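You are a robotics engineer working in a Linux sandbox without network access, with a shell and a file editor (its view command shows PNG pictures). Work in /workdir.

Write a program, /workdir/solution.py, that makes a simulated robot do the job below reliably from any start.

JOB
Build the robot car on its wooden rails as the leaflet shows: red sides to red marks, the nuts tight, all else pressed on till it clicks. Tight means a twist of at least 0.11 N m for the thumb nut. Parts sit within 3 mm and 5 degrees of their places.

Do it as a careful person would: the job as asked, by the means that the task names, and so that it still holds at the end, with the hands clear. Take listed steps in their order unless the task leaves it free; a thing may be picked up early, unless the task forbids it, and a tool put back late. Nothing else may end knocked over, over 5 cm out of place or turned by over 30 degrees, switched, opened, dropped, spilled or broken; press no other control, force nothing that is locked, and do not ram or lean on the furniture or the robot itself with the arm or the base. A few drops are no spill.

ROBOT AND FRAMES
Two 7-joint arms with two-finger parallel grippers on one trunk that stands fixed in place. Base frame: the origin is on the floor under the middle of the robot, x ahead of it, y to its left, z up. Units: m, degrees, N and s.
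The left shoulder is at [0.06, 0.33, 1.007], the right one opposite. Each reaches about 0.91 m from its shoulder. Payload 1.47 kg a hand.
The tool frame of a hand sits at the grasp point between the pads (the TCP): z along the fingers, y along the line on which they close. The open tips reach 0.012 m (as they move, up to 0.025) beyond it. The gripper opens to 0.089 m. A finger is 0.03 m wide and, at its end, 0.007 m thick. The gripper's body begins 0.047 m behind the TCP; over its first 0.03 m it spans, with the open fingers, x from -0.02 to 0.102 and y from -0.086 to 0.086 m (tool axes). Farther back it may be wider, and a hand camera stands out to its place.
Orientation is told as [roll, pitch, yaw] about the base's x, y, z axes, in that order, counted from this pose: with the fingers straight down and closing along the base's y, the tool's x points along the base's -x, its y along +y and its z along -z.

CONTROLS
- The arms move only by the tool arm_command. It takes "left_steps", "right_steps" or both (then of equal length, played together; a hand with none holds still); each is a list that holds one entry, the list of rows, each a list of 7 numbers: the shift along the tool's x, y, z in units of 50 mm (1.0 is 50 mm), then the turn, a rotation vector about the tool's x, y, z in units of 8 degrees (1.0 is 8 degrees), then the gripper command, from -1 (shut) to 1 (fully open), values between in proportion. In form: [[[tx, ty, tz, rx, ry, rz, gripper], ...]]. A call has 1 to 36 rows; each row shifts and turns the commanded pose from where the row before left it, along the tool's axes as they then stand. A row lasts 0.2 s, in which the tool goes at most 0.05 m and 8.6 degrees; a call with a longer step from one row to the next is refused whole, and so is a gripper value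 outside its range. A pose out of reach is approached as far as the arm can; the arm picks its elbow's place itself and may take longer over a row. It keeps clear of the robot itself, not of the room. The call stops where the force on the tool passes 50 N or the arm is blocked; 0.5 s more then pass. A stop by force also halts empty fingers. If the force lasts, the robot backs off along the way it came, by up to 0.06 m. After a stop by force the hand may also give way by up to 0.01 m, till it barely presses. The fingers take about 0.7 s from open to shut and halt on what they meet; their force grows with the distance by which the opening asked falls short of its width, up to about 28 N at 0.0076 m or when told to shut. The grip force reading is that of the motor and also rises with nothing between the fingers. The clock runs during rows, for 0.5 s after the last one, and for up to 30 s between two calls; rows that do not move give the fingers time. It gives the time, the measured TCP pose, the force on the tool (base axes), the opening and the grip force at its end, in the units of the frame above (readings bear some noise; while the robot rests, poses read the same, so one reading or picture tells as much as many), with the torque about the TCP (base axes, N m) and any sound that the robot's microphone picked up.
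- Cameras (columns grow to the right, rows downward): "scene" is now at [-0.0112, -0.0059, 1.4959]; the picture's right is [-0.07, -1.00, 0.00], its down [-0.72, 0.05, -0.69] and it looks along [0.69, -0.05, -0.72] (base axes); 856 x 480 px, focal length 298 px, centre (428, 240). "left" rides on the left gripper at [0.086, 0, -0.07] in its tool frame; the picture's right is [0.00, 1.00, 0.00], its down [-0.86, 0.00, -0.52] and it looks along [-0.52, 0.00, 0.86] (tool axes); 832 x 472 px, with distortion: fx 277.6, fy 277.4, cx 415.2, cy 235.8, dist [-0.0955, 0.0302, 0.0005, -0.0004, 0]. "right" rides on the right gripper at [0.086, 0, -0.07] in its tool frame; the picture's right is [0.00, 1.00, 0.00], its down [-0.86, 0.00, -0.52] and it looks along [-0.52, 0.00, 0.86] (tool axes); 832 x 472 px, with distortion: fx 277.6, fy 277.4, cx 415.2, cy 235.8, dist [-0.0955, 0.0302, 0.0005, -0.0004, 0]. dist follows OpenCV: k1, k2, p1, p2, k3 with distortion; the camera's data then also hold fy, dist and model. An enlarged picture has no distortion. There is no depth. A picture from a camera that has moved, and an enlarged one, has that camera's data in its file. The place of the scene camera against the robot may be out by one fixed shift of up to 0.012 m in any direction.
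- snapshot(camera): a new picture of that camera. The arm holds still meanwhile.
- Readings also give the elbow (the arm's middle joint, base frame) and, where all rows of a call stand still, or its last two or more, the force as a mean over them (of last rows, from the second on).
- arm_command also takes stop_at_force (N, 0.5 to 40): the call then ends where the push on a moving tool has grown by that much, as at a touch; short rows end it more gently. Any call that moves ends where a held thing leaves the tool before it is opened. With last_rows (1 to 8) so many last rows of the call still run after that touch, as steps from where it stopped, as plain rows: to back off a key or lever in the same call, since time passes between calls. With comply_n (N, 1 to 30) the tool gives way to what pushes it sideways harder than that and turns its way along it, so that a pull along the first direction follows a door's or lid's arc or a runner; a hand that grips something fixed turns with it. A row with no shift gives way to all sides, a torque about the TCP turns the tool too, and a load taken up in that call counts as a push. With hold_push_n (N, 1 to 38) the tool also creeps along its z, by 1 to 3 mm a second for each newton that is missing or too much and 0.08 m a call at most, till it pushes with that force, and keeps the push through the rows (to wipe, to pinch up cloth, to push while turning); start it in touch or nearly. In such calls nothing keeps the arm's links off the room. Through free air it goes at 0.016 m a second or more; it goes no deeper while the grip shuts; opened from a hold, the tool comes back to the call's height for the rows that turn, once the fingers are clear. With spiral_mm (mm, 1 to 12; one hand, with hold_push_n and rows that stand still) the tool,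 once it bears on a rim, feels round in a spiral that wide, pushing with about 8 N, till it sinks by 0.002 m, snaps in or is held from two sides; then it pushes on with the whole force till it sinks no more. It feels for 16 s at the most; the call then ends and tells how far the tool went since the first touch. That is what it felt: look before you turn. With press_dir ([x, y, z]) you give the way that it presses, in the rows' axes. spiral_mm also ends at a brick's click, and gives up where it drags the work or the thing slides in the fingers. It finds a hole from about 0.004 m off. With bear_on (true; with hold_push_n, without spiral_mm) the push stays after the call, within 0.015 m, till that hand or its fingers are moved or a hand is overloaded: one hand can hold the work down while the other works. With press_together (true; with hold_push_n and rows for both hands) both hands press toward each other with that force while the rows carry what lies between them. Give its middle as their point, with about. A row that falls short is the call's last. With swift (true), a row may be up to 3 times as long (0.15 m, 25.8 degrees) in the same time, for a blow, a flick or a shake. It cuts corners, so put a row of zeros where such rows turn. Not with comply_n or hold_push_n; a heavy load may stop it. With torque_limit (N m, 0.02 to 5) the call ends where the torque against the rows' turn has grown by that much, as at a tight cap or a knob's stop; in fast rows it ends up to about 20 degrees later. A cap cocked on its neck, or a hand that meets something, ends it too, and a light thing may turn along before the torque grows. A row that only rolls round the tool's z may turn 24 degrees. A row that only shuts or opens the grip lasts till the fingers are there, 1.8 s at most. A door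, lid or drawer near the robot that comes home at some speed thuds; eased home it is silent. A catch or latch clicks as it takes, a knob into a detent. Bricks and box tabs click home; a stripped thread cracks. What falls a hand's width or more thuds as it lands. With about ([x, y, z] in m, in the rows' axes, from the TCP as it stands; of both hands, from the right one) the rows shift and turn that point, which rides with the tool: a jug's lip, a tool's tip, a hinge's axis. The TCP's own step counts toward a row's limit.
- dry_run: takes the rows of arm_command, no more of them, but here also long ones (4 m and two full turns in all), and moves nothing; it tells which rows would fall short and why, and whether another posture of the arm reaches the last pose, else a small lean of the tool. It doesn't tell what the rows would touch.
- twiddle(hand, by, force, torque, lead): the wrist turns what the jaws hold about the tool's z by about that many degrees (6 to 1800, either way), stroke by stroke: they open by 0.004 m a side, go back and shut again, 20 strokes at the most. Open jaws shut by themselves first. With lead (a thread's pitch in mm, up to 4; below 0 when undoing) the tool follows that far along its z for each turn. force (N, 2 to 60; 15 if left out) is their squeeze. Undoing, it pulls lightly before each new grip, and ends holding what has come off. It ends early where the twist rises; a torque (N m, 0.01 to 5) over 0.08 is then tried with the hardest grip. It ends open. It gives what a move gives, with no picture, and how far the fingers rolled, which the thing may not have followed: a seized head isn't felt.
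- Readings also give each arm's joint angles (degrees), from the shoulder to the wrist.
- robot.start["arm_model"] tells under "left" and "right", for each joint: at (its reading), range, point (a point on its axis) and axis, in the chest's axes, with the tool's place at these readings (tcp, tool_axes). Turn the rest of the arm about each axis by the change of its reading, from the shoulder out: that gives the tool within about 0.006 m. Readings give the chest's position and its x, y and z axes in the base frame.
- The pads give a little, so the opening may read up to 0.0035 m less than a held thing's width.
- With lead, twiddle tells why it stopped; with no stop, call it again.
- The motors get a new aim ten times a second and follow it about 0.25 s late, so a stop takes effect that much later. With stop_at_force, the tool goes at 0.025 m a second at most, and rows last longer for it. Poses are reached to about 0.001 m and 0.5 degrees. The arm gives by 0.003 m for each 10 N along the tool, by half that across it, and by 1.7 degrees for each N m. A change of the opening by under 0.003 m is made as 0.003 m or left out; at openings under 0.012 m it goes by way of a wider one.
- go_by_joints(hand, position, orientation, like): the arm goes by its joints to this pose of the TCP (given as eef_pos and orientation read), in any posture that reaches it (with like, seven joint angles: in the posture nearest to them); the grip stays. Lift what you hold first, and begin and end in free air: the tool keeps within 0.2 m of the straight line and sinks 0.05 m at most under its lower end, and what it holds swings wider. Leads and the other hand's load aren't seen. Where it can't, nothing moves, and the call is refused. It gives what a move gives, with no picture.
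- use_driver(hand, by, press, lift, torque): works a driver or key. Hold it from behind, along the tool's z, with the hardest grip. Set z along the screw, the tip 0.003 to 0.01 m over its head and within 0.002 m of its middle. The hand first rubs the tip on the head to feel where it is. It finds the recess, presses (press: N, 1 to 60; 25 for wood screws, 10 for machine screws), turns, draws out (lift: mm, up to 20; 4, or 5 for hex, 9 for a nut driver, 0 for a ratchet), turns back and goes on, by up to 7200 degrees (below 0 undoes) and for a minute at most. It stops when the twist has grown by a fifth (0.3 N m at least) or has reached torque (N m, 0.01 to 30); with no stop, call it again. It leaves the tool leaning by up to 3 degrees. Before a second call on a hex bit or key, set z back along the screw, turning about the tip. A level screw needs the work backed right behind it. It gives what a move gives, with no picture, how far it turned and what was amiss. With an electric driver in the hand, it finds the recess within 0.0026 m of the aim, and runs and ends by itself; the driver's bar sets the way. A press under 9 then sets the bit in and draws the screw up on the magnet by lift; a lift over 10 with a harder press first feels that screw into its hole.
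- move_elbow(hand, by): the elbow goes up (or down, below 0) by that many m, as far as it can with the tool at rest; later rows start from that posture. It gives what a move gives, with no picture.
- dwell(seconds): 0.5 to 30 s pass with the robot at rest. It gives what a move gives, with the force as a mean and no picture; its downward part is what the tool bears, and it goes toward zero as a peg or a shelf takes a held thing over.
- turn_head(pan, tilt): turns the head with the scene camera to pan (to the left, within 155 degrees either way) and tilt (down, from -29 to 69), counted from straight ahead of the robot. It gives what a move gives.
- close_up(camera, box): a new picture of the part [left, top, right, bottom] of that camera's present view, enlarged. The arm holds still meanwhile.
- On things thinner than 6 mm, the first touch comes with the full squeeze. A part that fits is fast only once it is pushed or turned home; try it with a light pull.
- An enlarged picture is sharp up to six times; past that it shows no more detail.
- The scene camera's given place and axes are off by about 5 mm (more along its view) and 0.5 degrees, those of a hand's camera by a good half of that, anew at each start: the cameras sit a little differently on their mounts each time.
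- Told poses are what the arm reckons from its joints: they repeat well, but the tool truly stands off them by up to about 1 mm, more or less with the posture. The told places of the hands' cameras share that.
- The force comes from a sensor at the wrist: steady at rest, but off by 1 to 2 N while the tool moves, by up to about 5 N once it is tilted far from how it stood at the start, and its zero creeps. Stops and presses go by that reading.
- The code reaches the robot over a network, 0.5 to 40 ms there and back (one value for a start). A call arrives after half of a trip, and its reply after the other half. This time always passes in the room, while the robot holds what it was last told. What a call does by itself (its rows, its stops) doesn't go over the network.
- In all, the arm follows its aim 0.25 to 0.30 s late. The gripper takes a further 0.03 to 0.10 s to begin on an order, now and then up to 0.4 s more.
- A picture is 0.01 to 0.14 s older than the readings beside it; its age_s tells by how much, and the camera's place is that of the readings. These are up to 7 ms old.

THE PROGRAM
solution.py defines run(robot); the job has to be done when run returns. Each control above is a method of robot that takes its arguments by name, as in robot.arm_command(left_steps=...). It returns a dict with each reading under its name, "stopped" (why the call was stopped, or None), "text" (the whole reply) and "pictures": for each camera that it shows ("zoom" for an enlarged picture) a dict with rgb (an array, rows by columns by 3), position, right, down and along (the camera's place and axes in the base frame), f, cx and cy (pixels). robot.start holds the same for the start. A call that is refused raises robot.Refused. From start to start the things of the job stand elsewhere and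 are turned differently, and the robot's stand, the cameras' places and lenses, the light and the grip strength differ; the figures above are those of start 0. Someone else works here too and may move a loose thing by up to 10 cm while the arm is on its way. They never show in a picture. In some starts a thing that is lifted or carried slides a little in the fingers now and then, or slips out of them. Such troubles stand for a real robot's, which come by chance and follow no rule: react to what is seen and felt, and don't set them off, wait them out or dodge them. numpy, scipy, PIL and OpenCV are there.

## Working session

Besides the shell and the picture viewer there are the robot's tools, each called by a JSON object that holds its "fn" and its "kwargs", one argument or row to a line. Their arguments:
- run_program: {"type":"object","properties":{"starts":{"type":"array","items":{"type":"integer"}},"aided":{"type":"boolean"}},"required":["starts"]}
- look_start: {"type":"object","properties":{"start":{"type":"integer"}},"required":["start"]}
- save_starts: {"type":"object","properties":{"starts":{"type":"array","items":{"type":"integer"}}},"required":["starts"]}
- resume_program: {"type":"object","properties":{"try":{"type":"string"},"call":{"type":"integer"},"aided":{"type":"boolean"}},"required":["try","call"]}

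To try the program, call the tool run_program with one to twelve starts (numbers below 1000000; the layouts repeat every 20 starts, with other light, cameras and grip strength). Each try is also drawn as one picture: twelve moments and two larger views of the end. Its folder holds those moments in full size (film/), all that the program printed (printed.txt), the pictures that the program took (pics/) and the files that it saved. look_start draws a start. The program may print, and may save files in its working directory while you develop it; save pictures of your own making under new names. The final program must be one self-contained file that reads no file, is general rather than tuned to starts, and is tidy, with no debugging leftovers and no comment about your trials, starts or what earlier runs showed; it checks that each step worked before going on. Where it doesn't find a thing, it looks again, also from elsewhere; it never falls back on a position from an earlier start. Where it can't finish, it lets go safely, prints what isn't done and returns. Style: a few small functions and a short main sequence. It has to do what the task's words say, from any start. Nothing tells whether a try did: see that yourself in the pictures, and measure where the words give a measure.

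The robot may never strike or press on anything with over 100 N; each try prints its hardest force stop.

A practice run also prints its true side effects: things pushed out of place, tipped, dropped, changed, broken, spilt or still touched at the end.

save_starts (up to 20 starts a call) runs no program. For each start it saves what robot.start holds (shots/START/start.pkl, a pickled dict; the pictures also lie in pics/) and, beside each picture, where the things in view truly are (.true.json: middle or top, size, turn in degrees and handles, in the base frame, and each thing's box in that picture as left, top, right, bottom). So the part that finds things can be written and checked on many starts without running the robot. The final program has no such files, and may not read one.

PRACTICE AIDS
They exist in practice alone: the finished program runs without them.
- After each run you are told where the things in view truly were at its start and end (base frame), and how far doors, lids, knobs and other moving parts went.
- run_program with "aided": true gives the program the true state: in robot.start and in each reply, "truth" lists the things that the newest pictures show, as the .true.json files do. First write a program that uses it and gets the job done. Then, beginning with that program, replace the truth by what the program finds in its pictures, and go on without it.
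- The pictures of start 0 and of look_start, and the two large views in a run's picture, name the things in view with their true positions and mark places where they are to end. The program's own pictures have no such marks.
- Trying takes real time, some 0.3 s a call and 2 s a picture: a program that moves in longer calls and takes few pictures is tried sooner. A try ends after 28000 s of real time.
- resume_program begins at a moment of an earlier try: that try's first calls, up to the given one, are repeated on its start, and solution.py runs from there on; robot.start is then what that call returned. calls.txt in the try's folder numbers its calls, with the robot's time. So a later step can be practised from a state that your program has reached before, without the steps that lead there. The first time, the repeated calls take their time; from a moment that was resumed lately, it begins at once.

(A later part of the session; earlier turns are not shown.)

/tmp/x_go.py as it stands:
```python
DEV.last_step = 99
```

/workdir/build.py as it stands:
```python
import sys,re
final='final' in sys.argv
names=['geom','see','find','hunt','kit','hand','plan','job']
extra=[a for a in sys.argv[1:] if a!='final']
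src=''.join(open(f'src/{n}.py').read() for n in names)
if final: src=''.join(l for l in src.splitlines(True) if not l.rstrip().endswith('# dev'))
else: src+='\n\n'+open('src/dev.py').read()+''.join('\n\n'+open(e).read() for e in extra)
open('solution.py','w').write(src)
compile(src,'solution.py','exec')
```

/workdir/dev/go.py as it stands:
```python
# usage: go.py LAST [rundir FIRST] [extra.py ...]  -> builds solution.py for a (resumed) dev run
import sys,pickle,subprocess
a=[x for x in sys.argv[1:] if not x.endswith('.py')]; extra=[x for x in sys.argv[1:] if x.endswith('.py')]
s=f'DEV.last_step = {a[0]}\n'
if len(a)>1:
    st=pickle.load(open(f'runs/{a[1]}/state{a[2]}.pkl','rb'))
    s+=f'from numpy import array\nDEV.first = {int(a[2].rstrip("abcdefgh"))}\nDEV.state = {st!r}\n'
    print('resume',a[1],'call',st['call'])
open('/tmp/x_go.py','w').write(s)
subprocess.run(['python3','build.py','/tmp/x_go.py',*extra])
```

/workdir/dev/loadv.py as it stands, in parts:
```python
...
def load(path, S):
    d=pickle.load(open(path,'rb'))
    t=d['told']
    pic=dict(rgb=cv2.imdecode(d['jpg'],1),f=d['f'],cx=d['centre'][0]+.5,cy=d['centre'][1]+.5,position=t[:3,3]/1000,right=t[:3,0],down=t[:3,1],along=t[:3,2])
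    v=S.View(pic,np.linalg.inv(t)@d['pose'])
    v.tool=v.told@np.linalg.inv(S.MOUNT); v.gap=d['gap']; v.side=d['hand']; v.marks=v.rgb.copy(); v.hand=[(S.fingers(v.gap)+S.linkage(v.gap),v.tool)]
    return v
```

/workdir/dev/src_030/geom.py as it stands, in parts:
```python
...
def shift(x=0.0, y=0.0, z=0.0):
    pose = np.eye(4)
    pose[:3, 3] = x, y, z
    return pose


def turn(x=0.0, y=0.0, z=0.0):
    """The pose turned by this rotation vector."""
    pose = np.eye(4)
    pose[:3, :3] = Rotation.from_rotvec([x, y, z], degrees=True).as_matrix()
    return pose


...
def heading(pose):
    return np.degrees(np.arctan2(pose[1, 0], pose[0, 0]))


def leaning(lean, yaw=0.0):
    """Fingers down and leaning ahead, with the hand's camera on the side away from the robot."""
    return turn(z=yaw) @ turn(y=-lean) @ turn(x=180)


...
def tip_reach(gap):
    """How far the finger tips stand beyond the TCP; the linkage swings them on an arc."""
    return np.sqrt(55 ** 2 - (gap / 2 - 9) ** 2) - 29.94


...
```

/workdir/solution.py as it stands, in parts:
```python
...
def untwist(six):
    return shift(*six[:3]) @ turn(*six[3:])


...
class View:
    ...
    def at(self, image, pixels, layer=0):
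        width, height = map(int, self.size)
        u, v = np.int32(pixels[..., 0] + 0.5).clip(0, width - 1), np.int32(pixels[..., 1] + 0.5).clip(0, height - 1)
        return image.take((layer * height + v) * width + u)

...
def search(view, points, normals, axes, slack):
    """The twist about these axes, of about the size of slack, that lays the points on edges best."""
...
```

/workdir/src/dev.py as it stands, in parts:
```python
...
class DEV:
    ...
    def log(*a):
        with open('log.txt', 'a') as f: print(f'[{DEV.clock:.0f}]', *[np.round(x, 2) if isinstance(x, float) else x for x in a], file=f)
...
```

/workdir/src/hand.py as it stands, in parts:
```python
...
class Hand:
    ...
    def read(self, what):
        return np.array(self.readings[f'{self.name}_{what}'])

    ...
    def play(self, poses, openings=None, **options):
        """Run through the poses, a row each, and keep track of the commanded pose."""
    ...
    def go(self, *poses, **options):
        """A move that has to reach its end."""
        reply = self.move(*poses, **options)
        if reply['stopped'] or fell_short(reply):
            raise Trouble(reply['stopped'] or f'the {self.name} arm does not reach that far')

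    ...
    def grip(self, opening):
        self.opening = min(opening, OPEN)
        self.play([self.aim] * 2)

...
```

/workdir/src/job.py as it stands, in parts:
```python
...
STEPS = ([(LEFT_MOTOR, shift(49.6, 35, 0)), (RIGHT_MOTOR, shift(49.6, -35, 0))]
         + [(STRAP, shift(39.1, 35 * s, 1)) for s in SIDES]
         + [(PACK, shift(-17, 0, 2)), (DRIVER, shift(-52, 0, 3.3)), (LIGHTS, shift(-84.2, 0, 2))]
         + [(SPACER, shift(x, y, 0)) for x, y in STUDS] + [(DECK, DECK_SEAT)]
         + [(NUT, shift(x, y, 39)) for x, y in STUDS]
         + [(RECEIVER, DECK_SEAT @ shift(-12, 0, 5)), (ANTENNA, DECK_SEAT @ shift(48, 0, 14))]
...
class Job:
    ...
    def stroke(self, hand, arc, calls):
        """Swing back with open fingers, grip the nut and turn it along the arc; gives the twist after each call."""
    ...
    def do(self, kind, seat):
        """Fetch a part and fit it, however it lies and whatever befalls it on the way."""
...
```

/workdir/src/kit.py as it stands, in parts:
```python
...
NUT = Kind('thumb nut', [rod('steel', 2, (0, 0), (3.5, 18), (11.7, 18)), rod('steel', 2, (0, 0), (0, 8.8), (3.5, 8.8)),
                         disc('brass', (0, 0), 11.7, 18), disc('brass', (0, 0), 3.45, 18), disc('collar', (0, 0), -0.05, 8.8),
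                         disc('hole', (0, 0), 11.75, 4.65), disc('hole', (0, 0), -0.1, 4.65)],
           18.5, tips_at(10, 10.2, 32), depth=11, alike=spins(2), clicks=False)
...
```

```bash
cd /workdir; grep -h gripped runs/032_start4[59]/log.txt runs/032_start50/log.txt | awk '{print $5}' | sort | uniq -c | sort -rn | head -5; grep -n "twiddle" runs/019_start3/calls.txt; tail -2 runs/019_start3/log.txt | cut -c1-1500 | sed 's/.*head pan//' | cut -c1-400
cat > dev/x_nut.py <<'E'
def hook(job):
    hand = job.hands[1]; robot = hand.robot
    kind, seat = STEPS[15]
    DEV.skip_screw = True
    job.do(kind, seat)
    stud = job.car @ seat @ shift(z=1.2)
    total = [None, 0.0]
    def true(expect=0):
        ts = [t for t in robot.snapshot(camera='right')['truth'] if 'nut' in t['name']]
        t = min(ts, key=lambda t: np.linalg.norm(1000 * np.array(t['centre']) - stud[:3, 3]))
        if total[0] is not None: total[1] += (total[0] - t['yaw'] - expect + 180) % 360 - 180 + expect
        total[0] = t['yaw']
        return round(total[1], 1), round(1000 * t['centre'][2], 1)
    ahead = np.degrees(np.arctan2(*(stud[:3, 3] - hand.shoulder)[1::-1])) - heading(stud)
    grasp = NUT.grasps[0]
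    arc = [stud @ turn(z=ahead - yaw) @ grasp for yaw in range(-48, 49, 4)]
    hand.grip(NUT.width + 8); hand.go(arc[12], settle=2)
    last, stuck = true()[0], 0
    for n in range(45):
        job.stroke(hand, arc, [arc[2::2]]); now = true(90); DEV.log('true', now, now[0] - last)
        stuck += now[0] - last < 50 and n > 5; last = now[0]
        if stuck >= 7: break
    DEV.log('MARK a call', DEV.calls)
    upright = lambda yaw: stud @ shift(z=2) @ turn(z=ahead - yaw) @ leaning(0) @ shift(z=-tip_reach(18.5))
    def steps(poses, label):
        hand.grip(NUT.width + 8); hand.go(poses[0], settle=2)
        zero = hand.read('wrist_torque')[2]
        hand.grip(0)
        for p in poses[1:]:
            hand.play([p]); a = hand.read('wrist_torque')[2]
            hand.play([p] * 2); b = hand.read('wrist_torque')[2]
            DEV.log(label, a - zero, b - zero, hand.gap, true()[0], hand.read('wrist_force'))
        hand.grip(NUT.width + 8); DEV.log('zero', zero, hand.read('wrist_torque')[2])
    steps([upright(y) for y in range(-20, 21, 2)], 'on')
    steps([upright(y) for y in range(40, -41, -4)], 'off')
    DEV.log('MARK b call', DEV.calls)
    steps([upright(y) for y in range(-45, 46, 3)], 'on')
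    r = robot.twiddle(hand='right', by=120, force=40, torque=0.3, lead=0.7); hand.readings.update(r); hand.aim = hand.pose
    DEV.log('twiddle', {k: v for k, v in r.items() if not k.startswith(('left_', 'right_', 'chest', 'head', 'text', 'pict', 'truth'))}, true())
    DEV.log('MARK c call', DEV.calls)
DEV.hook = hook
E
python3 dev/go.py 99 032_start45 12 dev/x_nut.py
```

```text
     15 27.8
      9 28.2
      8 28.0
      6 27.9
      6 27.6
599:599 807.2 s twiddle
601:601 812.2 s twiddle
[803] 10 {'stopped': None, 'clock': 807.2, 'right_eef_pos': [0.7961, -0.0935, 0.856], 'right_orientation': [-6.1, 32.0, -171.9], 'right_wrist_force': [0.4, 0.1, -0.2], 'right_mean force': [0.39, -0.2, -0.02], 'right_wrist_torque': [-0.03, 0.03, 0.0], 'right_finger_gap': 0.0289, 'right_grip_force': 0.0, 'right_joint angles': [19.6, 48.4, -2.4, 77.5, 6.5, 21.7, 3.4], 'right_elbow': [0.3002, -0.2471,
[803] -10 {'stopped': None, 'clock': 812.2, 'right_eef_pos': [0.7967, -0.0946, 0.8562], 'right_orientation': [0.1, 32.3, -160.3], 'right_wrist_force': [0.2, -0.1, -0.3], 'right_mean force': [0.27, 0.31, -0.22], 'right_wrist_torque': [0.0, 0.01, 0.01], 'right_finger_gap': 0.0289, 'right_grip_force': 0.0, 'right_joint angles': [18.0, 48.5, -0.4, 77.3, 3.5, 21.9, -4.8], 'right_elbow': [0.302, -0.252,
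resume 032_start45 call 321
```

{"fn": "resume_program", "kwargs": {
  "try": "032_start45",
  "call": 321,
  "aided": true
}}

```text
start 45: the program ran to its end; ended at 972 s after 403 calls; force stops 0; side effects: none; picture: runs/033_start45/film.png
truly, at the start (base frame, m): gear motor middle [0.607, 0.085, 0.762], turned 177.0 degrees; gear motor middle [0.606, -0.195, 0.762], turned 3.0 degrees; long spacer middle [0.712, 0.08, 0.769], turned -90.0 degrees; long spacer middle [0.712, -0.19, 0.769], turned -90.0 degrees; long spacer middle [0.712, 0.13, 0.769], turned -90.0 degrees; long spacer middle [0.712, -0.24, 0.769], turned -90.0 degrees; upper deck middle [0.774, 0.235, 0.77], turned -90.0 degrees; motor strap middle [0.587, 0.15, 0.763], turned -90.0 degrees; motor strap middle [0.587, -0.26, 0.763], turned -90.0 degrees; green power pack middle [0.652, -0.27, 0.765], turned -90.0 degrees; motor driver unit middle [0.652, 0.16, 0.764], turned -90.0 degrees; headlight bar middle [0.586, -0.355, 0.764], turned -90.0 degrees; thumb nut middle [0.747, -0.32, 0.757], turned -90.0 degrees; thumb nut middle [0.747, -0.37, 0.757], turned -90.0 degrees; thumb nut middle [0.697, -0.32, 0.757], turned -90.0 degrees; thumb nut middle [0.697, -0.37, 0.757], turned -90.0 degrees
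truly, at the end (base frame, m): gear motor middle [0.755, -0.016, 0.795], turned -122.0 degrees; gear motor middle [0.755, -0.096, 0.795], turned -57.0 degrees; long spacer middle [0.672, -0.011, 0.802], turned -90.0 degrees; long spacer middle [0.671, -0.1, 0.802], turned -103.0 degrees; long spacer middle [0.8, -0.019, 0.802], turned -89.0 degrees; long spacer middle [0.799, -0.095, 0.802], turned -99.0 degrees; upper deck middle [0.735, -0.057, 0.827], turned -90.0 degrees; motor strap middle [0.758, -0.021, 0.798], turned -90.0 degrees; motor strap middle [0.757, -0.091, 0.798], turned -90.0 degrees; green power pack middle [0.702, -0.056, 0.799], turned -91.0 degrees; motor driver unit middle [0.667, -0.056, 0.799], turned -90.0 degrees; headlight bar middle [0.634, -0.055, 0.798], turned -90.0 degrees; thumb nut middle [0.747, -0.32, 0.757], turned -90.0 degrees; thumb nut middle [0.747, -0.37, 0.757], turned -90.0 degrees; thumb nut middle [0.671, -0.101, 0.829], turned -132.0 degrees; thumb nut middle [0.697, -0.37, 0.757], turned -90.0 degrees
```

```bash
cd /workdir; grep -E "true|stroke" runs/033_start45/log.txt | paste - - | sed 's/np.float64//g' | awk '{$1="";print}' | cut -c1-130 | tail -14; grep -E "\] (on|off|zero|twiddle|MARK)" runs/033_start45/log.txt | cut -c1-400
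```

```text
 stroke [-0.06] [1.2 0.4 0.3] 18.9 [-0.12 0.24 -0.52] [721] true (1719.0, 830.0) 96.0
 stroke [-0.02] [ 1.8 -0.7 0.8] 18.9 [ 0.08 0.34 -0.82] [730] true (1817.0, 830.0) 98.0
 stroke [-0.07] [1.6 0.2 0.8] 18.4 [0.18 0.34 0.08] [738] true (1913.0, 829.0) 96.0
 stroke [-0.04] [2.4 2.9 0.6] 18.4 [0.08 0.24 0.08] [745] true (2006.0, 829.0) 93.0
 stroke [-0.07] [1.2 0.9 0.5] 18.9 [-0.02 0.24 -0.82] [753] true (2100.0, 829.0) 94.0
 stroke [0.05] [-1. 0.4 1.6] 18.4 [-0.82 0.74 0.28] [761] true (2182.0, 829.0) 82.0
 stroke [0.1] [-0.6 2. 0.8] 18.9 [-0.02 0.54 -0.62] [769] true (2208.0, 829.0) 26.0
 stroke [0.16] [-0.4 0. 0.8] 18.4 [-0.92 0.94 0.38] [777] true (2209.0, 829.0) 1.0
 stroke [0.07] [-0.9 1.3 0.9] 18.4 [-0.62 0.64 0.38] [785] true (2210.0, 829.0) 1.0
 stroke [0.03] [-2.8 2.1 1.3] 18.4 [-1.12 1.34 -0.02] [793] true (2211.0, 829.0) 1.0
 stroke [0.1] [-0.6 2.6 0.8] 18.4 [-0.12 0.54 0.28] [802] true (2212.0, 829.0) 1.0
 stroke [0.] [-0.7 2.7 1.1] 18.4 [-0.52 0.64 0.08] [810] true (2213.0, 829.0) 1.0
 stroke [-0.01] [-1.1 2.3 0.8] 18.4 [-0.52 0.54 0.38] [818] true (2214.0, 829.0) 1.0
 twiddle {'stopped': None, 'clock': 971.6, 'fingers rolled': 120.0, 'strokes': 2} (2212.0, 829.0)
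[818] MARK a call 500
[825] on 0.09 0.07 18.9 2214.0 [0.7 0.5 0.4]
[827] on 0.05 0.02 18.9 2214.0 [0.5 0.9 0.6]
[829] on 0.05 0.02 18.9 2214.0 [0.8 0.5 0.9]
[831] on 0.09 0.07 18.4 2214.0 [0.1 0.7 0.5]
[832] on 0.12 0.09 18.4 2215.0 [0.2 1.  0.7]
[834] on 0.15 0.1 18.4 2215.0 [0.4 1.  0.5]
[836] on 0.17 0.09 18.4 2215.0 [0.4 1.2 0.4]
[838] on 0.22 0.09 18.9 2216.0 [0.6 0.8 0.4]
[840] on 0.17 0.1 18.9 2216.0 [0.7 0.8 0.5]
[842] on 0.18 0.09 18.9 2217.0 [0.8 0.6 0.7]
[844] on 0.16 0.09 18.9 2217.0 [0.5 0.6 0.6]
[845] on 0.15 0.11 18.9 2217.0 [0.5 0.8 0.2]
[847] on 0.13 0.09 18.9 2218.0 [0.2 0.7 0.8]
[849] on 0.14 0.09 18.9 2218.0 [0.6 1.1 0.7]
[851] on 0.11 0.09 18.9 2218.0 [0.4 1.  0.5]
[853] on 0.12 0.09 18.9 2218.0 [0.8 0.9 0.5]
[854] on 0.09 0.09 18.9 2218.0 [0.6 1.  0.8]
[856] on 0.08 0.07 18.9 2218.0 [0.8 1.  0.3]
[858] on 0.06 0.05 18.9 2218.0 [0.5 0.9 0.5]
[860] on 0.07 0.05 18.9 2218.0 [0.4 0.7 0.6]
[861] zero -0.01 -0.01
[867] off -0.09 -0.04 18.9 2218.0 [2.5 3.6 0.4]
[868] off -0.07 -0.03 18.9 2218.0 [3.4 2.5 0.6]
[870] off -0.04 -0.02 18.9 2217.0 [2.8 2.5 0.7]
[872] off -0.12 -0.04 18.4 2217.0 [0.2 1.1 0.6]
[874] off -0.15 -0.05 18.4 2217.0 [0.7 0.8 0.3]
[876] off -0.16 -0.07 18.9 2216.0 [1.6 0.2 0.7]
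[878] off -0.13 -0.03 18.9 2215.0 [-0.1  0.6  0.8]
[880] off -0.14 -0.02 18.9 2215.0 [0.8 1.1 0.5]
[881] off -0.1 -0.04 18.9 2214.0 [0.4 0.5 0.6]
[883] off -0.07 -0.04 18.9 2214.0 [0.9 0.7 0.8]
[885] off -0.04 -0.04 18.9 2214.0 [0.4 0.5 0.5]
[887] off -0.07 -0.02 18.4 2214.0 [0.6 1.1 0.9]
[889] off -0.12 -0.03 18.4 2213.0 [-0.2  0.3  1.2]
[890] off -0.13 -0.03 18.9 2213.0 [1.1 0.9 0.6]
[892] off -0.15 -0.04 18.9 2209.0 [1.2 0.9 0.4]
[894] off -0.16 -0.04 18.9 2205.0 [1.2 1.1 0.3]
[896] off -0.12 -0.03 18.9 2201.0 [0.8 0.7 0.4]
[898] off -0.12 -0.03 18.9 2198.0 [0.6 0.7 0.6]
[900] off -0.11 -0.04 18.9 2194.0 [0.5 0.6 0.5]
[902] off -0.1 -0.03 18.9 2190.0 [0.8 0.4 0.7]
[903] zero -0.01 -0.01
[903] MARK b call 628
[908] on 0.06 0.04 18.9 2190.0 [0.9 1.3 0.5]
[910] on 0.05 0.04 18.9 2190.0 [0.4 0.4 0.3]
[912] on -0.05 -0.03 18.4 2190.0 [0.3 0.9 0.6]
[913] on 0.13 0.06 18.4 2191.0 [0.4 0.9 0.5]
[915] on 0.12 0.06 18.4 2192.0 [0.5 0.8 0.7]
[917] on 0.14 0.05 18.4 2195.0 [0.5 1.2 0.7]
[919] on 0.14 0.06 18.4 2197.0 [0.5 1.  0.4]
[921] on 0.15 0.07 18.9 2199.0 [0.6 1.1 0.1]
[922] on 0.16 0.07 18.9 2202.0 [0.9 1.  0.4]
[924] on 0.17 0.08 18.9 2204.0 [0.6 1.3 0.3]
[926] on 0.14 0.07 18.9 2205.0 [-0.2  1.2  0.4]
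[928] on 0.16 0.08 18.9 2205.0 [0.5 1.  0.6]
[930] on 0.12 0.06 18.9 2206.0 [0.9 0.9 0.4]
[932] on 0.11 0.07 18.9 2206.0 [0.2 0.4 0.3]
[934] on 0.09 0.06 18.9 2206.0 [0.7 1.  0.5]
[935] on 0.08 0.06 18.9 2206.0 [0.1 1.1 0.7]
[937] on 0.06 0.03 18.9 2206.0 [0.2 1.1 0.5]
[939] on 0.07 0.05 18.4 2206.0 [0.3 0.9 0.5]
[941] on 0.11 0.08 18.4 2206.0 [0.7 1.1 0.5]
[943] on 0.14 0.08 18.4 2207.0 [-0.6  0.7  1.1]
[944] on 0.16 0.08 18.9 2207.0 [0.8 1.1 0.5]
[946] on 0.16 0.07 18.9 2208.0 [0.3 0.9 0.4]
[948] on 0.14 0.09 18.9 2208.0 [0.5 1.  0.4]
[950] on 0.14 0.08 18.9 2209.0 [0.3 0.7 0.6]
[952] on 0.12 0.08 18.9 2209.0 [0.6 0.7 0.5]
[954] on 0.1 0.07 18.9 2209.0 [0.2 0.8 0.4]
[955] on 0.09 0.06 18.9 2209.0 [0.2 1.4 0.5]
[957] on 0.06 0.06 18.9 2209.0 [0.1 3.2 0.6]
[959] on 0.08 0.07 18.4 2209.0 [1.  3.8 0.3]
[961] on 0.11 0.08 18.4 2210.0 [0.5 4.  0.8]
[962] zero -0.01 0.0
[962] twiddle {'stopped': None, 'clock': 971.6, 'fingers rolled': 120.0, 'strokes': 2} (2212.0, 829.0)
[962] MARK c call 724
```

```bash
cd /workdir
tail -3 runs/033_start45/calls.txt; cat > dev/x_nut2.py <<'E'
def hook(job):
    hand = job.hands[1]; robot = hand.robot
    kind, seat = STEPS[15]
    hand.aim = hand.pose; hand.opening = 27
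    stud = STUD
    total = [None, 2212.0]
    def true(expect=0):
        ts = [t for t in robot.snapshot(camera='right')['truth'] if 'nut' in t['name']]
        t = min(ts, key=lambda t: np.linalg.norm(1000 * np.array(t['centre']) - stud[:3, 3]))
        if total[0] is not None: total[1] += (total[0] - t['yaw'] - expect + 180) % 360 - 180 + expect
        total[0] = t['yaw']
        return round(total[1], 1)
    true()
    ahead = np.degrees(np.arctan2(*(stud[:3, 3] - hand.shoulder)[1::-1])) - heading(stud)
    upright = lambda yaw: stud @ shift(z=2) @ turn(z=ahead - yaw) @ leaning(0) @ shift(z=-tip_reach(18.5))
    leant = lambda yaw: stud @ turn(z=ahead - yaw) @ NUT.grasps[0]
    def slow(at, first, last, row, call, label):
        hand.grip(NUT.width + 8); hand.go(at(first), settle=2)
        zero = hand.read('wrist_torque')[2]
        hand.grip(0)
        for y in np.arange(first, last, call):
            hand.play([at(v) for v in np.linspace(y, y + call, int(round(abs(call) / row)) + 1)[1:]]); a = hand.read('wrist_torque')[2]
            hand.play([hand.aim] * 2); b = hand.read('wrist_torque')[2]
            now = true(); c = robot.dwell(seconds=0.5)['right_wrist_torque'][2]
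            DEV.log(label, y + call, '|', a - zero, b - zero, c - zero, hand.gap, now, hand.read('wrist_force'))
        hand.grip(NUT.width + 8); hand.play([hand.aim] * 2); DEV.log('zero', zero, hand.read('wrist_torque')[2])
    slow(upright, -16, 16, 0.5, 4, 'up.5')
    slow(upright, -16, 16, 0.15, 4, 'up.15')
    slow(upright, -16, 16, 0.06, 4, 'up.06')
    for _ in range(8):
        if total[1] < 2190: break
        slow(upright, 40, -40, 0.6, -20, 'off')
    DEV.log('MARK a call', DEV.calls)
    slow(leant, -40, 40, 0.5, 8, 'lean.5')
    slow(leant, -32, 32, 0.2, 4, 'lean.2')
    DEV.log('MARK b call', DEV.calls)
DEV.hook = hook
E
python3 - <<'E'
import re,pickle,sys,numpy as np
sys.path.insert(0,'/workdir')
from solution import *
l=[x for x in open('/workdir/runs/033_start45/log.txt') if ' sight ' in x][-1]; print(l)
six=np.array(re.search(r'car \[(.*?)\]',l).group(1).split(),float)
st=pickle.load(open('/workdir/runs/032_start45/state12.pkl','rb')); st['call']=724
pickle.dump(st,open('/workdir/runs/033_start45/state12a.pkl','wb'))
open('/workdir/dev/x_nut2.py','a').write(f'STUD = untwist({six.tolist()}) @ STEPS[15][1] @ shift(z=1.2)\n')
E
python3 dev/go.py 99 033_start45 12a dev/x_nut2.py
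```

```text
722 962.2 s arm_command
723 971.6 s twiddle
724 971.7 s snapshot
[562]   sight 7 car [719.28 -56.32 783.11   0.08  -0.11  -0.09] 0.86 81 off [ 0.29 -0.01 14.96 -0.12  0.14  0.2 ]

resume 033_start45 call 724
```

{"fn": "resume_program", "kwargs": {
  "try": "033_start45",
  "call": 724,
  "aided": true
}}

```text
start 45: the program crashed; ended at 975 s after 3 calls; force stops 0; side effects: none; picture: runs/034_start45/film.png
truly, at the start (base frame, m): gear motor middle [0.607, 0.085, 0.762], turned 177.0 degrees; gear motor middle [0.606, -0.195, 0.762], turned 3.0 degrees; long spacer middle [0.712, 0.08, 0.769], turned -90.0 degrees; long spacer middle [0.712, -0.19, 0.769], turned -90.0 degrees; long spacer middle [0.712, 0.13, 0.769], turned -90.0 degrees; long spacer middle [0.712, -0.24, 0.769], turned -90.0 degrees; upper deck middle [0.774, 0.235, 0.77], turned -90.0 degrees; motor strap middle [0.587, 0.15, 0.763], turned -90.0 degrees; motor strap middle [0.587, -0.26, 0.763], turned -90.0 degrees; green power pack middle [0.652, -0.27, 0.765], turned -90.0 degrees; motor driver unit middle [0.652, 0.16, 0.764], turned -90.0 degrees; headlight bar middle [0.586, -0.355, 0.764], turned -90.0 degrees; thumb nut middle [0.747, -0.32, 0.757], turned -90.0 degrees; thumb nut middle [0.747, -0.37, 0.757], turned -90.0 degrees; thumb nut middle [0.697, -0.32, 0.757], turned -90.0 degrees; thumb nut middle [0.697, -0.37, 0.757], turned -90.0 degrees
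truly, at the end (base frame, m): long spacer middle [0.671, -0.011, 0.802], turned -90.0 degrees; long spacer middle [0.671, -0.101, 0.802], turned -103.0 degrees; upper deck middle [0.735, -0.057, 0.827], turned -90.0 degrees; motor driver unit middle [0.667, -0.056, 0.799], turned -90.0 degrees; headlight bar middle [0.634, -0.055, 0.798], turned -90.0 degrees; thumb nut middle [0.747, -0.32, 0.757], turned -90.0 degrees; thumb nut middle [0.747, -0.37, 0.757], turned -90.0 degrees; thumb nut middle [0.671, -0.101, 0.829], turned -131.0 degrees; thumb nut middle [0.697, -0.37, 0.757], turned -90.0 degrees; grey receiver unit middle [0.613, 0.24, 0.761], turned -90.0 degrees; stub aerial middle [0.818, -0.346, 0.795], turned -90.0 degrees; car wheel middle [0.81, 0.093, 0.782], turned 0.0 degrees; car wheel middle [0.809, -0.204, 0.782], turned 180.0 degrees; car chassis middle [0.719, -0.056, 0.799], turned -90.0 degrees; car parts board middle [0.704, -0.056, 0.764], turned -90.0 degrees; leaflet middle [1.027, -0.021, 0.873], turned -93.0 degrees
Traceback (most recent call last):
  File "solution.py", line 1526, in run
    if DEV.hook: return DEV.hook(job)
                        ~~~~~~~~^^^^^
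  File "solution.py", line 1575, in hook
    slow(upright, -16, 16, 0.5, 4, 'up.5')
    ~~~~^^^^^^^^^^^^^^^^^^^^^^^^^^^^^^^^^^
  File "solution.py", line 1566, in slow
    hand.grip(NUT.width + 8); hand.go(at(first), settle=2)
                              ~~~~~~~^^^^^^^^^^^^^^^^^^^^^
  File "solution.py", line 726, in go
    raise Trouble(reply['stopped'] or f'the {self.name} arm does not reach that far')
<run_path>.Trouble: the right arm does not reach that far
```

```bash
cd /workdir; cut -c1-600 runs/034_start45/log.txt; tail -4 runs/034_start45/calls.txt
```

```text
[975]     r {} [ 671.72 -100.66  850.2 ] F [0.9 0.3 0.6] T [-0.06  0.1  -0.02] gap 25.6  {'right hand out of reach, approached as far as the arm can': 'row 6 (row 6: joint 7 at its end (1 is at the shoulder); short by 0.0 m and 3.0 degrees)'}
724 971.7 s snapshot
725 972.0 s snapshot
726 973.0 s arm_command
727 974.9 s arm_command
```

```bash
cd /workdir; sed -i 's/^    true()$/    true(); hand.turn_round()/' dev/x_nut2.py; python3 dev/go.py 99 033_start45 12a dev/x_nut2.py
```

```text
resume 033_start45 call 724
```

{"fn": "resume_program", "kwargs": {
  "try": "033_start45",
  "call": 724,
  "aided": true
}}

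```text
start 45: the program ran to its end; ended at 1539 s after 298 calls; force stops 0; side effects: none; picture: runs/035_start45/film.png
truly, at the start (base frame, m): gear motor middle [0.607, 0.085, 0.762], turned 177.0 degrees; gear motor middle [0.606, -0.195, 0.762], turned 3.0 degrees; long spacer middle [0.712, 0.08, 0.769], turned -90.0 degrees; long spacer middle [0.712, -0.19, 0.769], turned -90.0 degrees; long spacer middle [0.712, 0.13, 0.769], turned -90.0 degrees; long spacer middle [0.712, -0.24, 0.769], turned -90.0 degrees; upper deck middle [0.774, 0.235, 0.77], turned -90.0 degrees; motor strap middle [0.587, 0.15, 0.763], turned -90.0 degrees; motor strap middle [0.587, -0.26, 0.763], turned -90.0 degrees; green power pack middle [0.652, -0.27, 0.765], turned -90.0 degrees; motor driver unit middle [0.652, 0.16, 0.764], turned -90.0 degrees; headlight bar middle [0.586, -0.355, 0.764], turned -90.0 degrees; thumb nut middle [0.747, -0.32, 0.757], turned -90.0 degrees; thumb nut middle [0.747, -0.37, 0.757], turned -90.0 degrees; thumb nut middle [0.697, -0.32, 0.757], turned -90.0 degrees; thumb nut middle [0.697, -0.37, 0.757], turned -90.0 degrees
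truly, at the end (base frame, m): gear motor middle [0.756, -0.017, 0.795], turned -125.0 degrees; long spacer middle [0.672, -0.013, 0.802], turned -89.0 degrees; long spacer middle [0.8, -0.019, 0.802], turned -88.0 degrees; upper deck middle [0.736, -0.058, 0.827], turned -90.0 degrees; motor strap middle [0.759, -0.022, 0.798], turned -90.0 degrees; motor driver unit middle [0.668, -0.058, 0.799], turned -90.0 degrees; headlight bar middle [0.636, -0.058, 0.798], turned -90.0 degrees; thumb nut middle [0.748, -0.322, 0.757], turned -90.0 degrees; thumb nut middle [0.748, -0.372, 0.757], turned -90.0 degrees; thumb nut middle [0.673, -0.103, 0.829], turned -139.0 degrees; thumb nut middle [0.699, -0.372, 0.757], turned -90.0 degrees; grey receiver unit middle [0.614, 0.238, 0.761], turned -90.0 degrees; stub aerial middle [0.819, -0.347, 0.795], turned -90.0 degrees; car wheel middle [0.811, 0.092, 0.782], turned 0.0 degrees; car wheel middle [0.81, -0.206, 0.782], turned 180.0 degrees; car chassis middle [0.72, -0.057, 0.799], turned -90.0 degrees
```

```bash
cd /workdir; cut -c1-200 runs/035_start45/log.txt
```

```text
[982] up.5 -12 | 0.14 0.09 0.08 18.4 2212.0 [-2.1  2.5  1.1]
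[987] up.5 -8 | 0.16 0.1 0.08 18.4 2213.0 [-2.1  2.9  0.7]
[991] up.5 -4 | 0.14 0.09 0.09 18.9 2214.0 [-1.9  2.8  0.4]
[995] up.5 0 | 0.12 0.09 0.08 18.9 2215.0 [-2.   3.2  1. ]
[999] up.5 4 | 0.13 0.09 0.08 18.9 2215.0 [-1.9  3.6  0.8]
[1004] up.5 8 | 0.11 0.08 0.08 18.9 2216.0 [-2.  3.  1.]
[1008] up.5 12 | 0.07 0.07 0.07 18.9 2216.0 [-2.3  3.5  0.9]
[1012] up.5 16 | 0.03 0.04 0.03 18.9 2216.0 [-2.3  3.5  1.1]
[1016] zero -0.01 -0.02
[1027] up.15 -12 | 0.06 0.07 0.04 18.4 2216.0 [0.2 0.9 0.7]
[1035] up.15 -8 | 0.13 0.1 0.08 18.4 2216.0 [0.4 0.9 0.9]
[1043] up.15 -4 | 0.13 0.11 0.09 18.4 2218.0 [0.8 3.4 0.5]
[1051] up.15 0 | 0.19 0.1 0.09 18.9 2220.0 [-1.9  3.1  0.6]
[1059] up.15 4 | 0.16 0.11 0.09 18.9 2222.0 [-2.2  3.2  0.8]
[1067] up.15 8 | 0.1 0.11 0.09 18.9 2223.0 [0.1 3.4 0.7]
[1075] up.15 12 | 0.14 0.11 0.09 18.9 2224.0 [-1.7  3.4  0.8]
[1083] up.15 16 | 0.12 0.1 0.1 18.9 2225.0 [0.7 4.2 0.8]
[1086] zero -0.01 0.0
[1106] up.06 -12 | 0.11 0.08 0.07 18.9 2226.0 [0.3 1.  0.6]
[1123] up.06 -8 | 0.09 0.09 0.09 18.9 2227.0 [0.7 3.6 0.6]
[1140] up.06 -4 | 0.06 0.05 0.01 18.9 2227.0 [0.  1.2 0.5]
[1156] up.06 0 | 0.06 0.07 0.08 18.4 2227.0 [0.1 1.1 0.7]
[1173] up.06 4 | 0.12 0.11 0.11 18.4 2228.0 [-2.2  2.1  1.8]
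[1190] up.06 8 | 0.11 0.12 0.1 18.4 2230.0 [-2.6  1.8  1.8]
[1206] up.06 12 | 0.16 0.13 0.11 18.9 2232.0 [-2.1  3.1  1.1]
[1223] up.06 16 | 0.17 0.13 0.12 18.9 2235.0 [-1.3  3.7  1.3]
[1226] zero -0.01 -0.01
[1238] off 20 | -0.11 -0.05 -0.03 18.9 2232.0 [0.3 1.3 0.6]
[1248] off 0 | -0.13 -0.05 -0.05 18.9 2229.0 [0.5 1.7 0.8]
[1257] off -20 | -0.06 -0.03 0.01 18.9 2226.0 [0.2 1.4 0.7]
[1266] off -40 | -0.14 -0.04 -0.02 18.9 2223.0 [0.2 1.2 0.8]
[1269] zero -0.01 -0.01
[1283] off 20 | -0.21 -0.04 -0.01 18.9 2220.0 [0.1 1.1 1. ]
[1292] off 0 | -0.07 -0.04 0.0 18.9 2217.0 [0.3 1.2 0.8]
[1302] off -20 | -0.15 -0.06 -0.03 18.9 2213.0 [0.7 1.5 0.7]
[1311] off -40 | -0.04 -0.02 -0.02 18.9 2210.0 [0.4 1.2 0.7]
[1314] zero -0.01 -0.01
[1328] off 20 | -0.06 -0.02 -0.01 18.9 2206.0 [0.5 1.  0.8]
[1337] off 0 | -0.08 -0.02 -0.02 18.4 2197.0 [0.1 1.4 0.6]
[1346] off -20 | -0.04 -0.02 -0.02 18.4 2177.0 [0.  1.3 1.1]
[1356] off -40 | -0.03 -0.02 -0.02 18.4 2156.0 [0.  1.3 1. ]
[1359] zero -0.01 -0.01
[1359] MARK a call 908
[1368] lean.5 -32 | 0.01 0.0 -0.01 18.4 2164.0 [1.2 1.9 1.2]
[1374] lean.5 -24 | 0.01 -0.01 -0.02 18.4 2170.0 [1.  1.9 1.3]
[1379] lean.5 -16 | -0.01 -0.03 -0.03 18.4 2177.0 [-2.   3.8  1.2]
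[1385] lean.5 -8 | 0.01 -0.03 -0.03 18.4 2184.0 [-1.8  3.8  1.3]
[1391] lean.5 0 | -0.01 -0.06 -0.06 18.4 2190.0 [-2.1  5.3  1.3]
[1397] lean.5 8 | 0.02 -0.02 -0.05 18.4 2197.0 [-2.4  4.9  1.5]
[1403] lean.5 16 | 0.05 -0.06 -0.06 18.9 2203.0 [-2.6  5.2  1.5]
[1409] lean.5 24 | 0.01 -0.02 -0.03 18.9 2205.0 [-2.2  5.7  1.5]
[1415] lean.5 32 | -0.04 -0.05 -0.04 18.9 2206.0 [-0.7  5.7  1.4]
[1420] lean.5 40 | -0.03 -0.03 -0.02 18.4 2206.0 [-1.8  5.7  1.3]
[1425] zero -0.01 -0.13
[1435] lean.2 -28 | 0.12 0.12 0.13 18.9 2206.0 [-4.7  3.1  3.3]
[1442] lean.2 -24 | 0.09 0.09 0.08 18.9 2207.0 [-4.8  3.2  2.7]
[1449] lean.2 -20 | 0.04 0.05 0.05 18.9 2207.0 [-4.3  4.5  3. ]
[1455] lean.2 -16 | 0.07 0.08 0.09 18.4 2207.0 [-4.3  4.3  2.5]
[1462] lean.2 -12 | 0.08 0.07 0.03 18.4 2208.0 [-3.8  5.3  2.3]
[1469] lean.2 -8 | 0.15 0.07 0.05 18.9 2210.0 [-3.8  5.2  2.6]
[1476] lean.2 -4 | 0.07 0.03 0.04 18.9 2212.0 [-3.7  5.8  1.4]
[1482] lean.2 0 | 0.07 0.0 0.01 18.9 2213.0 [-3.3  6.3  1. ]
[1489] lean.2 4 | 0.07 0.06 0.05 18.9 2215.0 [-3.7  5.7  1.8]
[1496] lean.2 8 | 0.03 0.04 0.03 18.9 2215.0 [-3.2  6.4  1.4]
[1502] lean.2 12 | 0.02 0.05 0.03 18.9 2216.0 [-3.7  6.1  1.4]
[1509] lean.2 16 | 0.01 0.0 0.01 18.9 2216.0 [-4.3  5.9  2.2]
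[1516] lean.2 20 | 0.01 0.0 -0.01 18.4 2216.0 [-1.7  7.3  1.4]
[1522] lean.2 24 | 0.04 0.05 0.04 18.4 2216.0 [-4.3  6.6  1.5]
[1529] lean.2 28 | 0.11 0.06 0.06 18.4 2217.0 [-2.3  7.1  1.2]
[1536] lean.2 32 | 0.11 0.08 0.05 18.9 2219.0 [-2.9  6.6  1.3]
[1539] zero -0.06 -0.12
[1539] MARK b call 1022
```

```bash
cd /workdir
cat > dev/step.sh <<'E'
#!/bin/bash
# step.sh RUN STEP [regex to keep] [width]
awk "/=== $2 /{p=1} /=== $(($2+1)) /{p=0} p" /workdir/runs/$1/log.txt | grep -E "${3:-.}" | sed -E 's/ +/ /g; s/\(array\(\[/[/; s/\]\), /] /; s/stop_at_force/saf/; s/the force on the tool changed by as much.*//' | cut -c1-${4:-200}
E
chmod +x dev/step.sh; dev/step.sh 032_start50 0 | head -24; grep -n "50 N\|passed\|blocked" runs/032_start50/log.txt | cut -c1-250
```

```text
[30] === 0 call 20 wall 33 cpu 7 MB 274
[34] find left motor 8 2 0.78[603. 83. 760.] 0.54[ 602. -187. 763.]
[40] inspect 10 [0.84, 0.82, 0.74] [604.76 83.01 762.65] up +z tilt 0 x@-0 0.77
[40] plan left 1.14 w 19.0 at (604,78,791 lean 25 yaw -0 roll 0) to seat (753,-21,823 lean 25 yaw -0 roll 0)
[47] look 12 [ 0.01 1.75 -0.01] 0.0
[47] TROUBLE left motor the left motor has moved
[50] car 13 0.36 [717.55 -56.1 784.25 0.13 -0.05 -0.16] 0.99
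[50] find left motor 15 2 0.82[574. 7. 761.] 0.52[ 602. -189. 762.]
[60] inspect 17 [0.81, 0.78, 0.72] [575.67 7.05 762.93] up +z tilt 0 x@23 0.73
[60] plan left 0.63 w 19.0 at (577,2,791 lean 25 yaw 23 roll 0) to seat (754,-21,824 lean 25 yaw -0 roll 0)
[66] look 19 [ 0.55 0.42 -0.2 ] 1.0
[70] gripped 19.2 19.0 27.8 [ 0.2 -0.6 0.6] [0.26 0.3 0.49]
[75] slid 20 [-0.34 0.02 0.58 0.09 -0.56 -0.22] 1.0
[75] sight 20 car [715.11 -56.68 784.66 -0.02 0.02 -0.22] 0.84 152 off [ 2.02 0.5 62.35 -0.09 0.53 0.32]
[78] slid 21 [ 0.01 -0.01 -0.02 -0.02 0.02 0.15] 1.0
[78] sight 21 car [715.47 -56.93 784.81 -0.02 0.02 -0.2 ] 0.85 130 off [-0.24 0.21 11.59 0.39 -0.05 -0.32]
[82] short [-0.27 -0. 4.26]
[82] short [-0.27 -0. 4.26]
[83] short [-0.17 -0. 2.06]
[83] short [-0.17 -0. 2.06]
[88] check 22 [-0.06 -0.1 0.24 0. 0.11 0.27] 1.0 car [715.2 -56.66 784.77 -0.02 0.03 -0.19] 0.93
471:[1936]     r {'hold_push_n': 14} [ 767.59 -133.34  806.57] F [ 1.1  0.8 -1.4] T [-0.09  0.03 -0.03] gap 62.1 in row 3 (left hand): the force on the tool passed its limit at 50  {}
```

```bash
cd /workdir; dev/step.sh 032_start50 19 | cut -c1-220; dev/step.sh 032_start50 18 "hold_push|saf|stop_at" | cut -c1-220;  dev/step.sh 032_start49 19 "hold_push|saf|stop_at" | cut -c1-220
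```

```text
[1879] === 19 call 1051 wall 2508 cpu 226 MB 535
[1887] find right wheel 157 3 0.57[ 808. -208. 780.] 0.51[ 804. -222. 782.] 0.37[470. 83. 780.]
[1896] inspect 159 [0.42, 0.44, 0.45] [ 807.12 -207.12 780.44] up -x tilt 4 z@0 0.45
[1896] plan right 1.06 w 62.0 at (802,-218,793 lean -1 yaw -90 roll -21) to seat (766,-131,808 lean -0 yaw -91 roll -25)
[1905] look 161 [0.08 0.17 0.32] 0.73
[1909] gripped 62.1 62.0 28.3 [ 0.2 0.4 -0.2] [-0.1 0.38 0.71]
[1913] slid 162 [ 0.49 -0.06 0.42 -0.03 1.21 -0.99] 0.89
[1913] sight 162 car [717.95 -57.61 782.39 0.04 -0.01 -0.81] 0.77 136 off [ -1.66 -14.1 84.68 -1.46 0.19 0.36]
[1917] slid 163 [-0.13 -0.03 0.15 0.01 0.14 0.12] 0.78
[1917] slid 163 [-0.15 -0.03 0.17 0.08 0.15 0.15] 0.78
[1917] slid 163 [-0.16 -0.06 0.18 1.36 0.15 0.1 ] 0.79
[1917] sight 163 car [717.95 -57.61 783.23 0. 0. -0.81] 0.0 276 off [ -0.72 -15.13 -0.89 0.12 -0.08 -0.3 ]
[1923] short [-0.43 -4.75 -0.06]
[1930] l {'saf': 4} [714.07 -21.29 846.92] F [-0.1 -0.1 0.6] T [0. 0.04 0.01] gap 0.0 in row 7 (left hand): 
[1932] l {'hold_push_n': 6, 'bear_on': True} [714.47 -21.59 846.72] F [-2.8 1.4 6. ] T [0.04 0.08 0.02] gap 0.0 {}
[1934] l {'hold_push_n': 12, 'bear_on': True} [714.67 -21.69 846.82] F [-4.5 2. 11.9] T [0.04 0.08 0.02] gap 0.0 {}
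[1935] l {'hold_push_n': 18, 'bear_on': True} [714.77 -21.69 846.62] F [-8.2 3.7 17.7] T [0.12 0.15 0.03] gap 0.0 {}
[1935] short [-0.63 -4.86 0.44]
[1936] r {'hold_push_n': 14} [ 767.59 -133.34 806.57] F [ 1.1 0.8 -1.4] T [-0.09 0.03 -0.03] gap 62.1 in row 3 (left hand): the force on the tool passed its limit at 50 {}
[1936] short [-0.37 -1.45 0.34]
[1938] r {'hold_push_n': 22} [ 770.09 -128.94 806.17] F [ -6.7 -18.5 3. ] T [-0.35 0.19 0.2 ] gap 61.6 {'heard': 'snap'}
[1938] short [ 2.05 2.64 -0.2 ]
[1856] l {'saf': 2.5} [768.46 26.22 807.71] F [ 0. -0.1 0. ] T [-0.06 0.08 -0.01] gap 61.6 in row 7 (left hand): 
[1859] l {'hold_push_n': 8} [768.86 16.92 808.11] F [-3.2 7.3 1.3] T [ 0.03 0.13 -0.11] gap 61.6 {}
[1868] r {'hold_push_n': 6, 'bear_on': True} [709.2 -92.28 845.65] F [-2.6 -0.9 5.6] T [-0.16 0.04 -0.05] gap 0.0 {}
[1870] r {'hold_push_n': 12, 'bear_on': True} [710. -91.28 844.55] F [-4.2 -0.9 10.9] T [-0.2 0.06 -0.06] gap 0.0 {}
[1872] r {'hold_push_n': 18, 'bear_on': True} [709.8 -90.68 845.15] F [-6.7 -2.8 18.3] T [-0.31 0.1 -0.06] gap 0.0 {}
[1873] l {'hold_push_n': 14} [769.46 15.52 806.91] F [-3.3 13.5 1.5] T [ 0.15 0.12 -0.11] gap 61.6 {}
[1875] l {'hold_push_n': 22} [769.56 13.52 807.41] F [-7.9 20.5 2.8] T [ 0.2 0.17 -0.21] gap 61.6 {'heard': 'snap'}
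[1952] l {'saf': 4} [713.41 -23.07 847.22] F [ 0.1 -0.1 0.8] T [0.06 0.03 0.04] gap 0.0 in row 8 (left hand): 
[1953] l {'hold_push_n': 6, 'bear_on': True} [713.51 -23.17 847.12] F [-3. 1.2 6.1] T [0.12 0.06 0.06] gap 0.0 {}
[1955] l {'hold_push_n': 12, 'bear_on': True} [713.71 -23.17 846.92] F [-6.6 2.2 12.8] T [0.17 0.12 0.08] gap 0.0 {}
[1957] l {'hold_push_n': 18, 'bear_on': True} [713.61 -23.17 846.82] F [-7.9 3.4 17.7] T [0.22 0.12 0.07] gap 0.0 {}
[1959] r {'hold_push_n': 14} [ 770.42 -132.91 807.18] F [ -4.1 -12.8 1.9] T [-0.2 0.12 0.14] gap 61.6 {}
[1960] r {'hold_push_n': 22} [ 770.72 -130.41 807.08] F [ -8. -20.7 4.6] T [-0.19 0.16 0.25] gap 61.6 {'heard': 'snap'}
```

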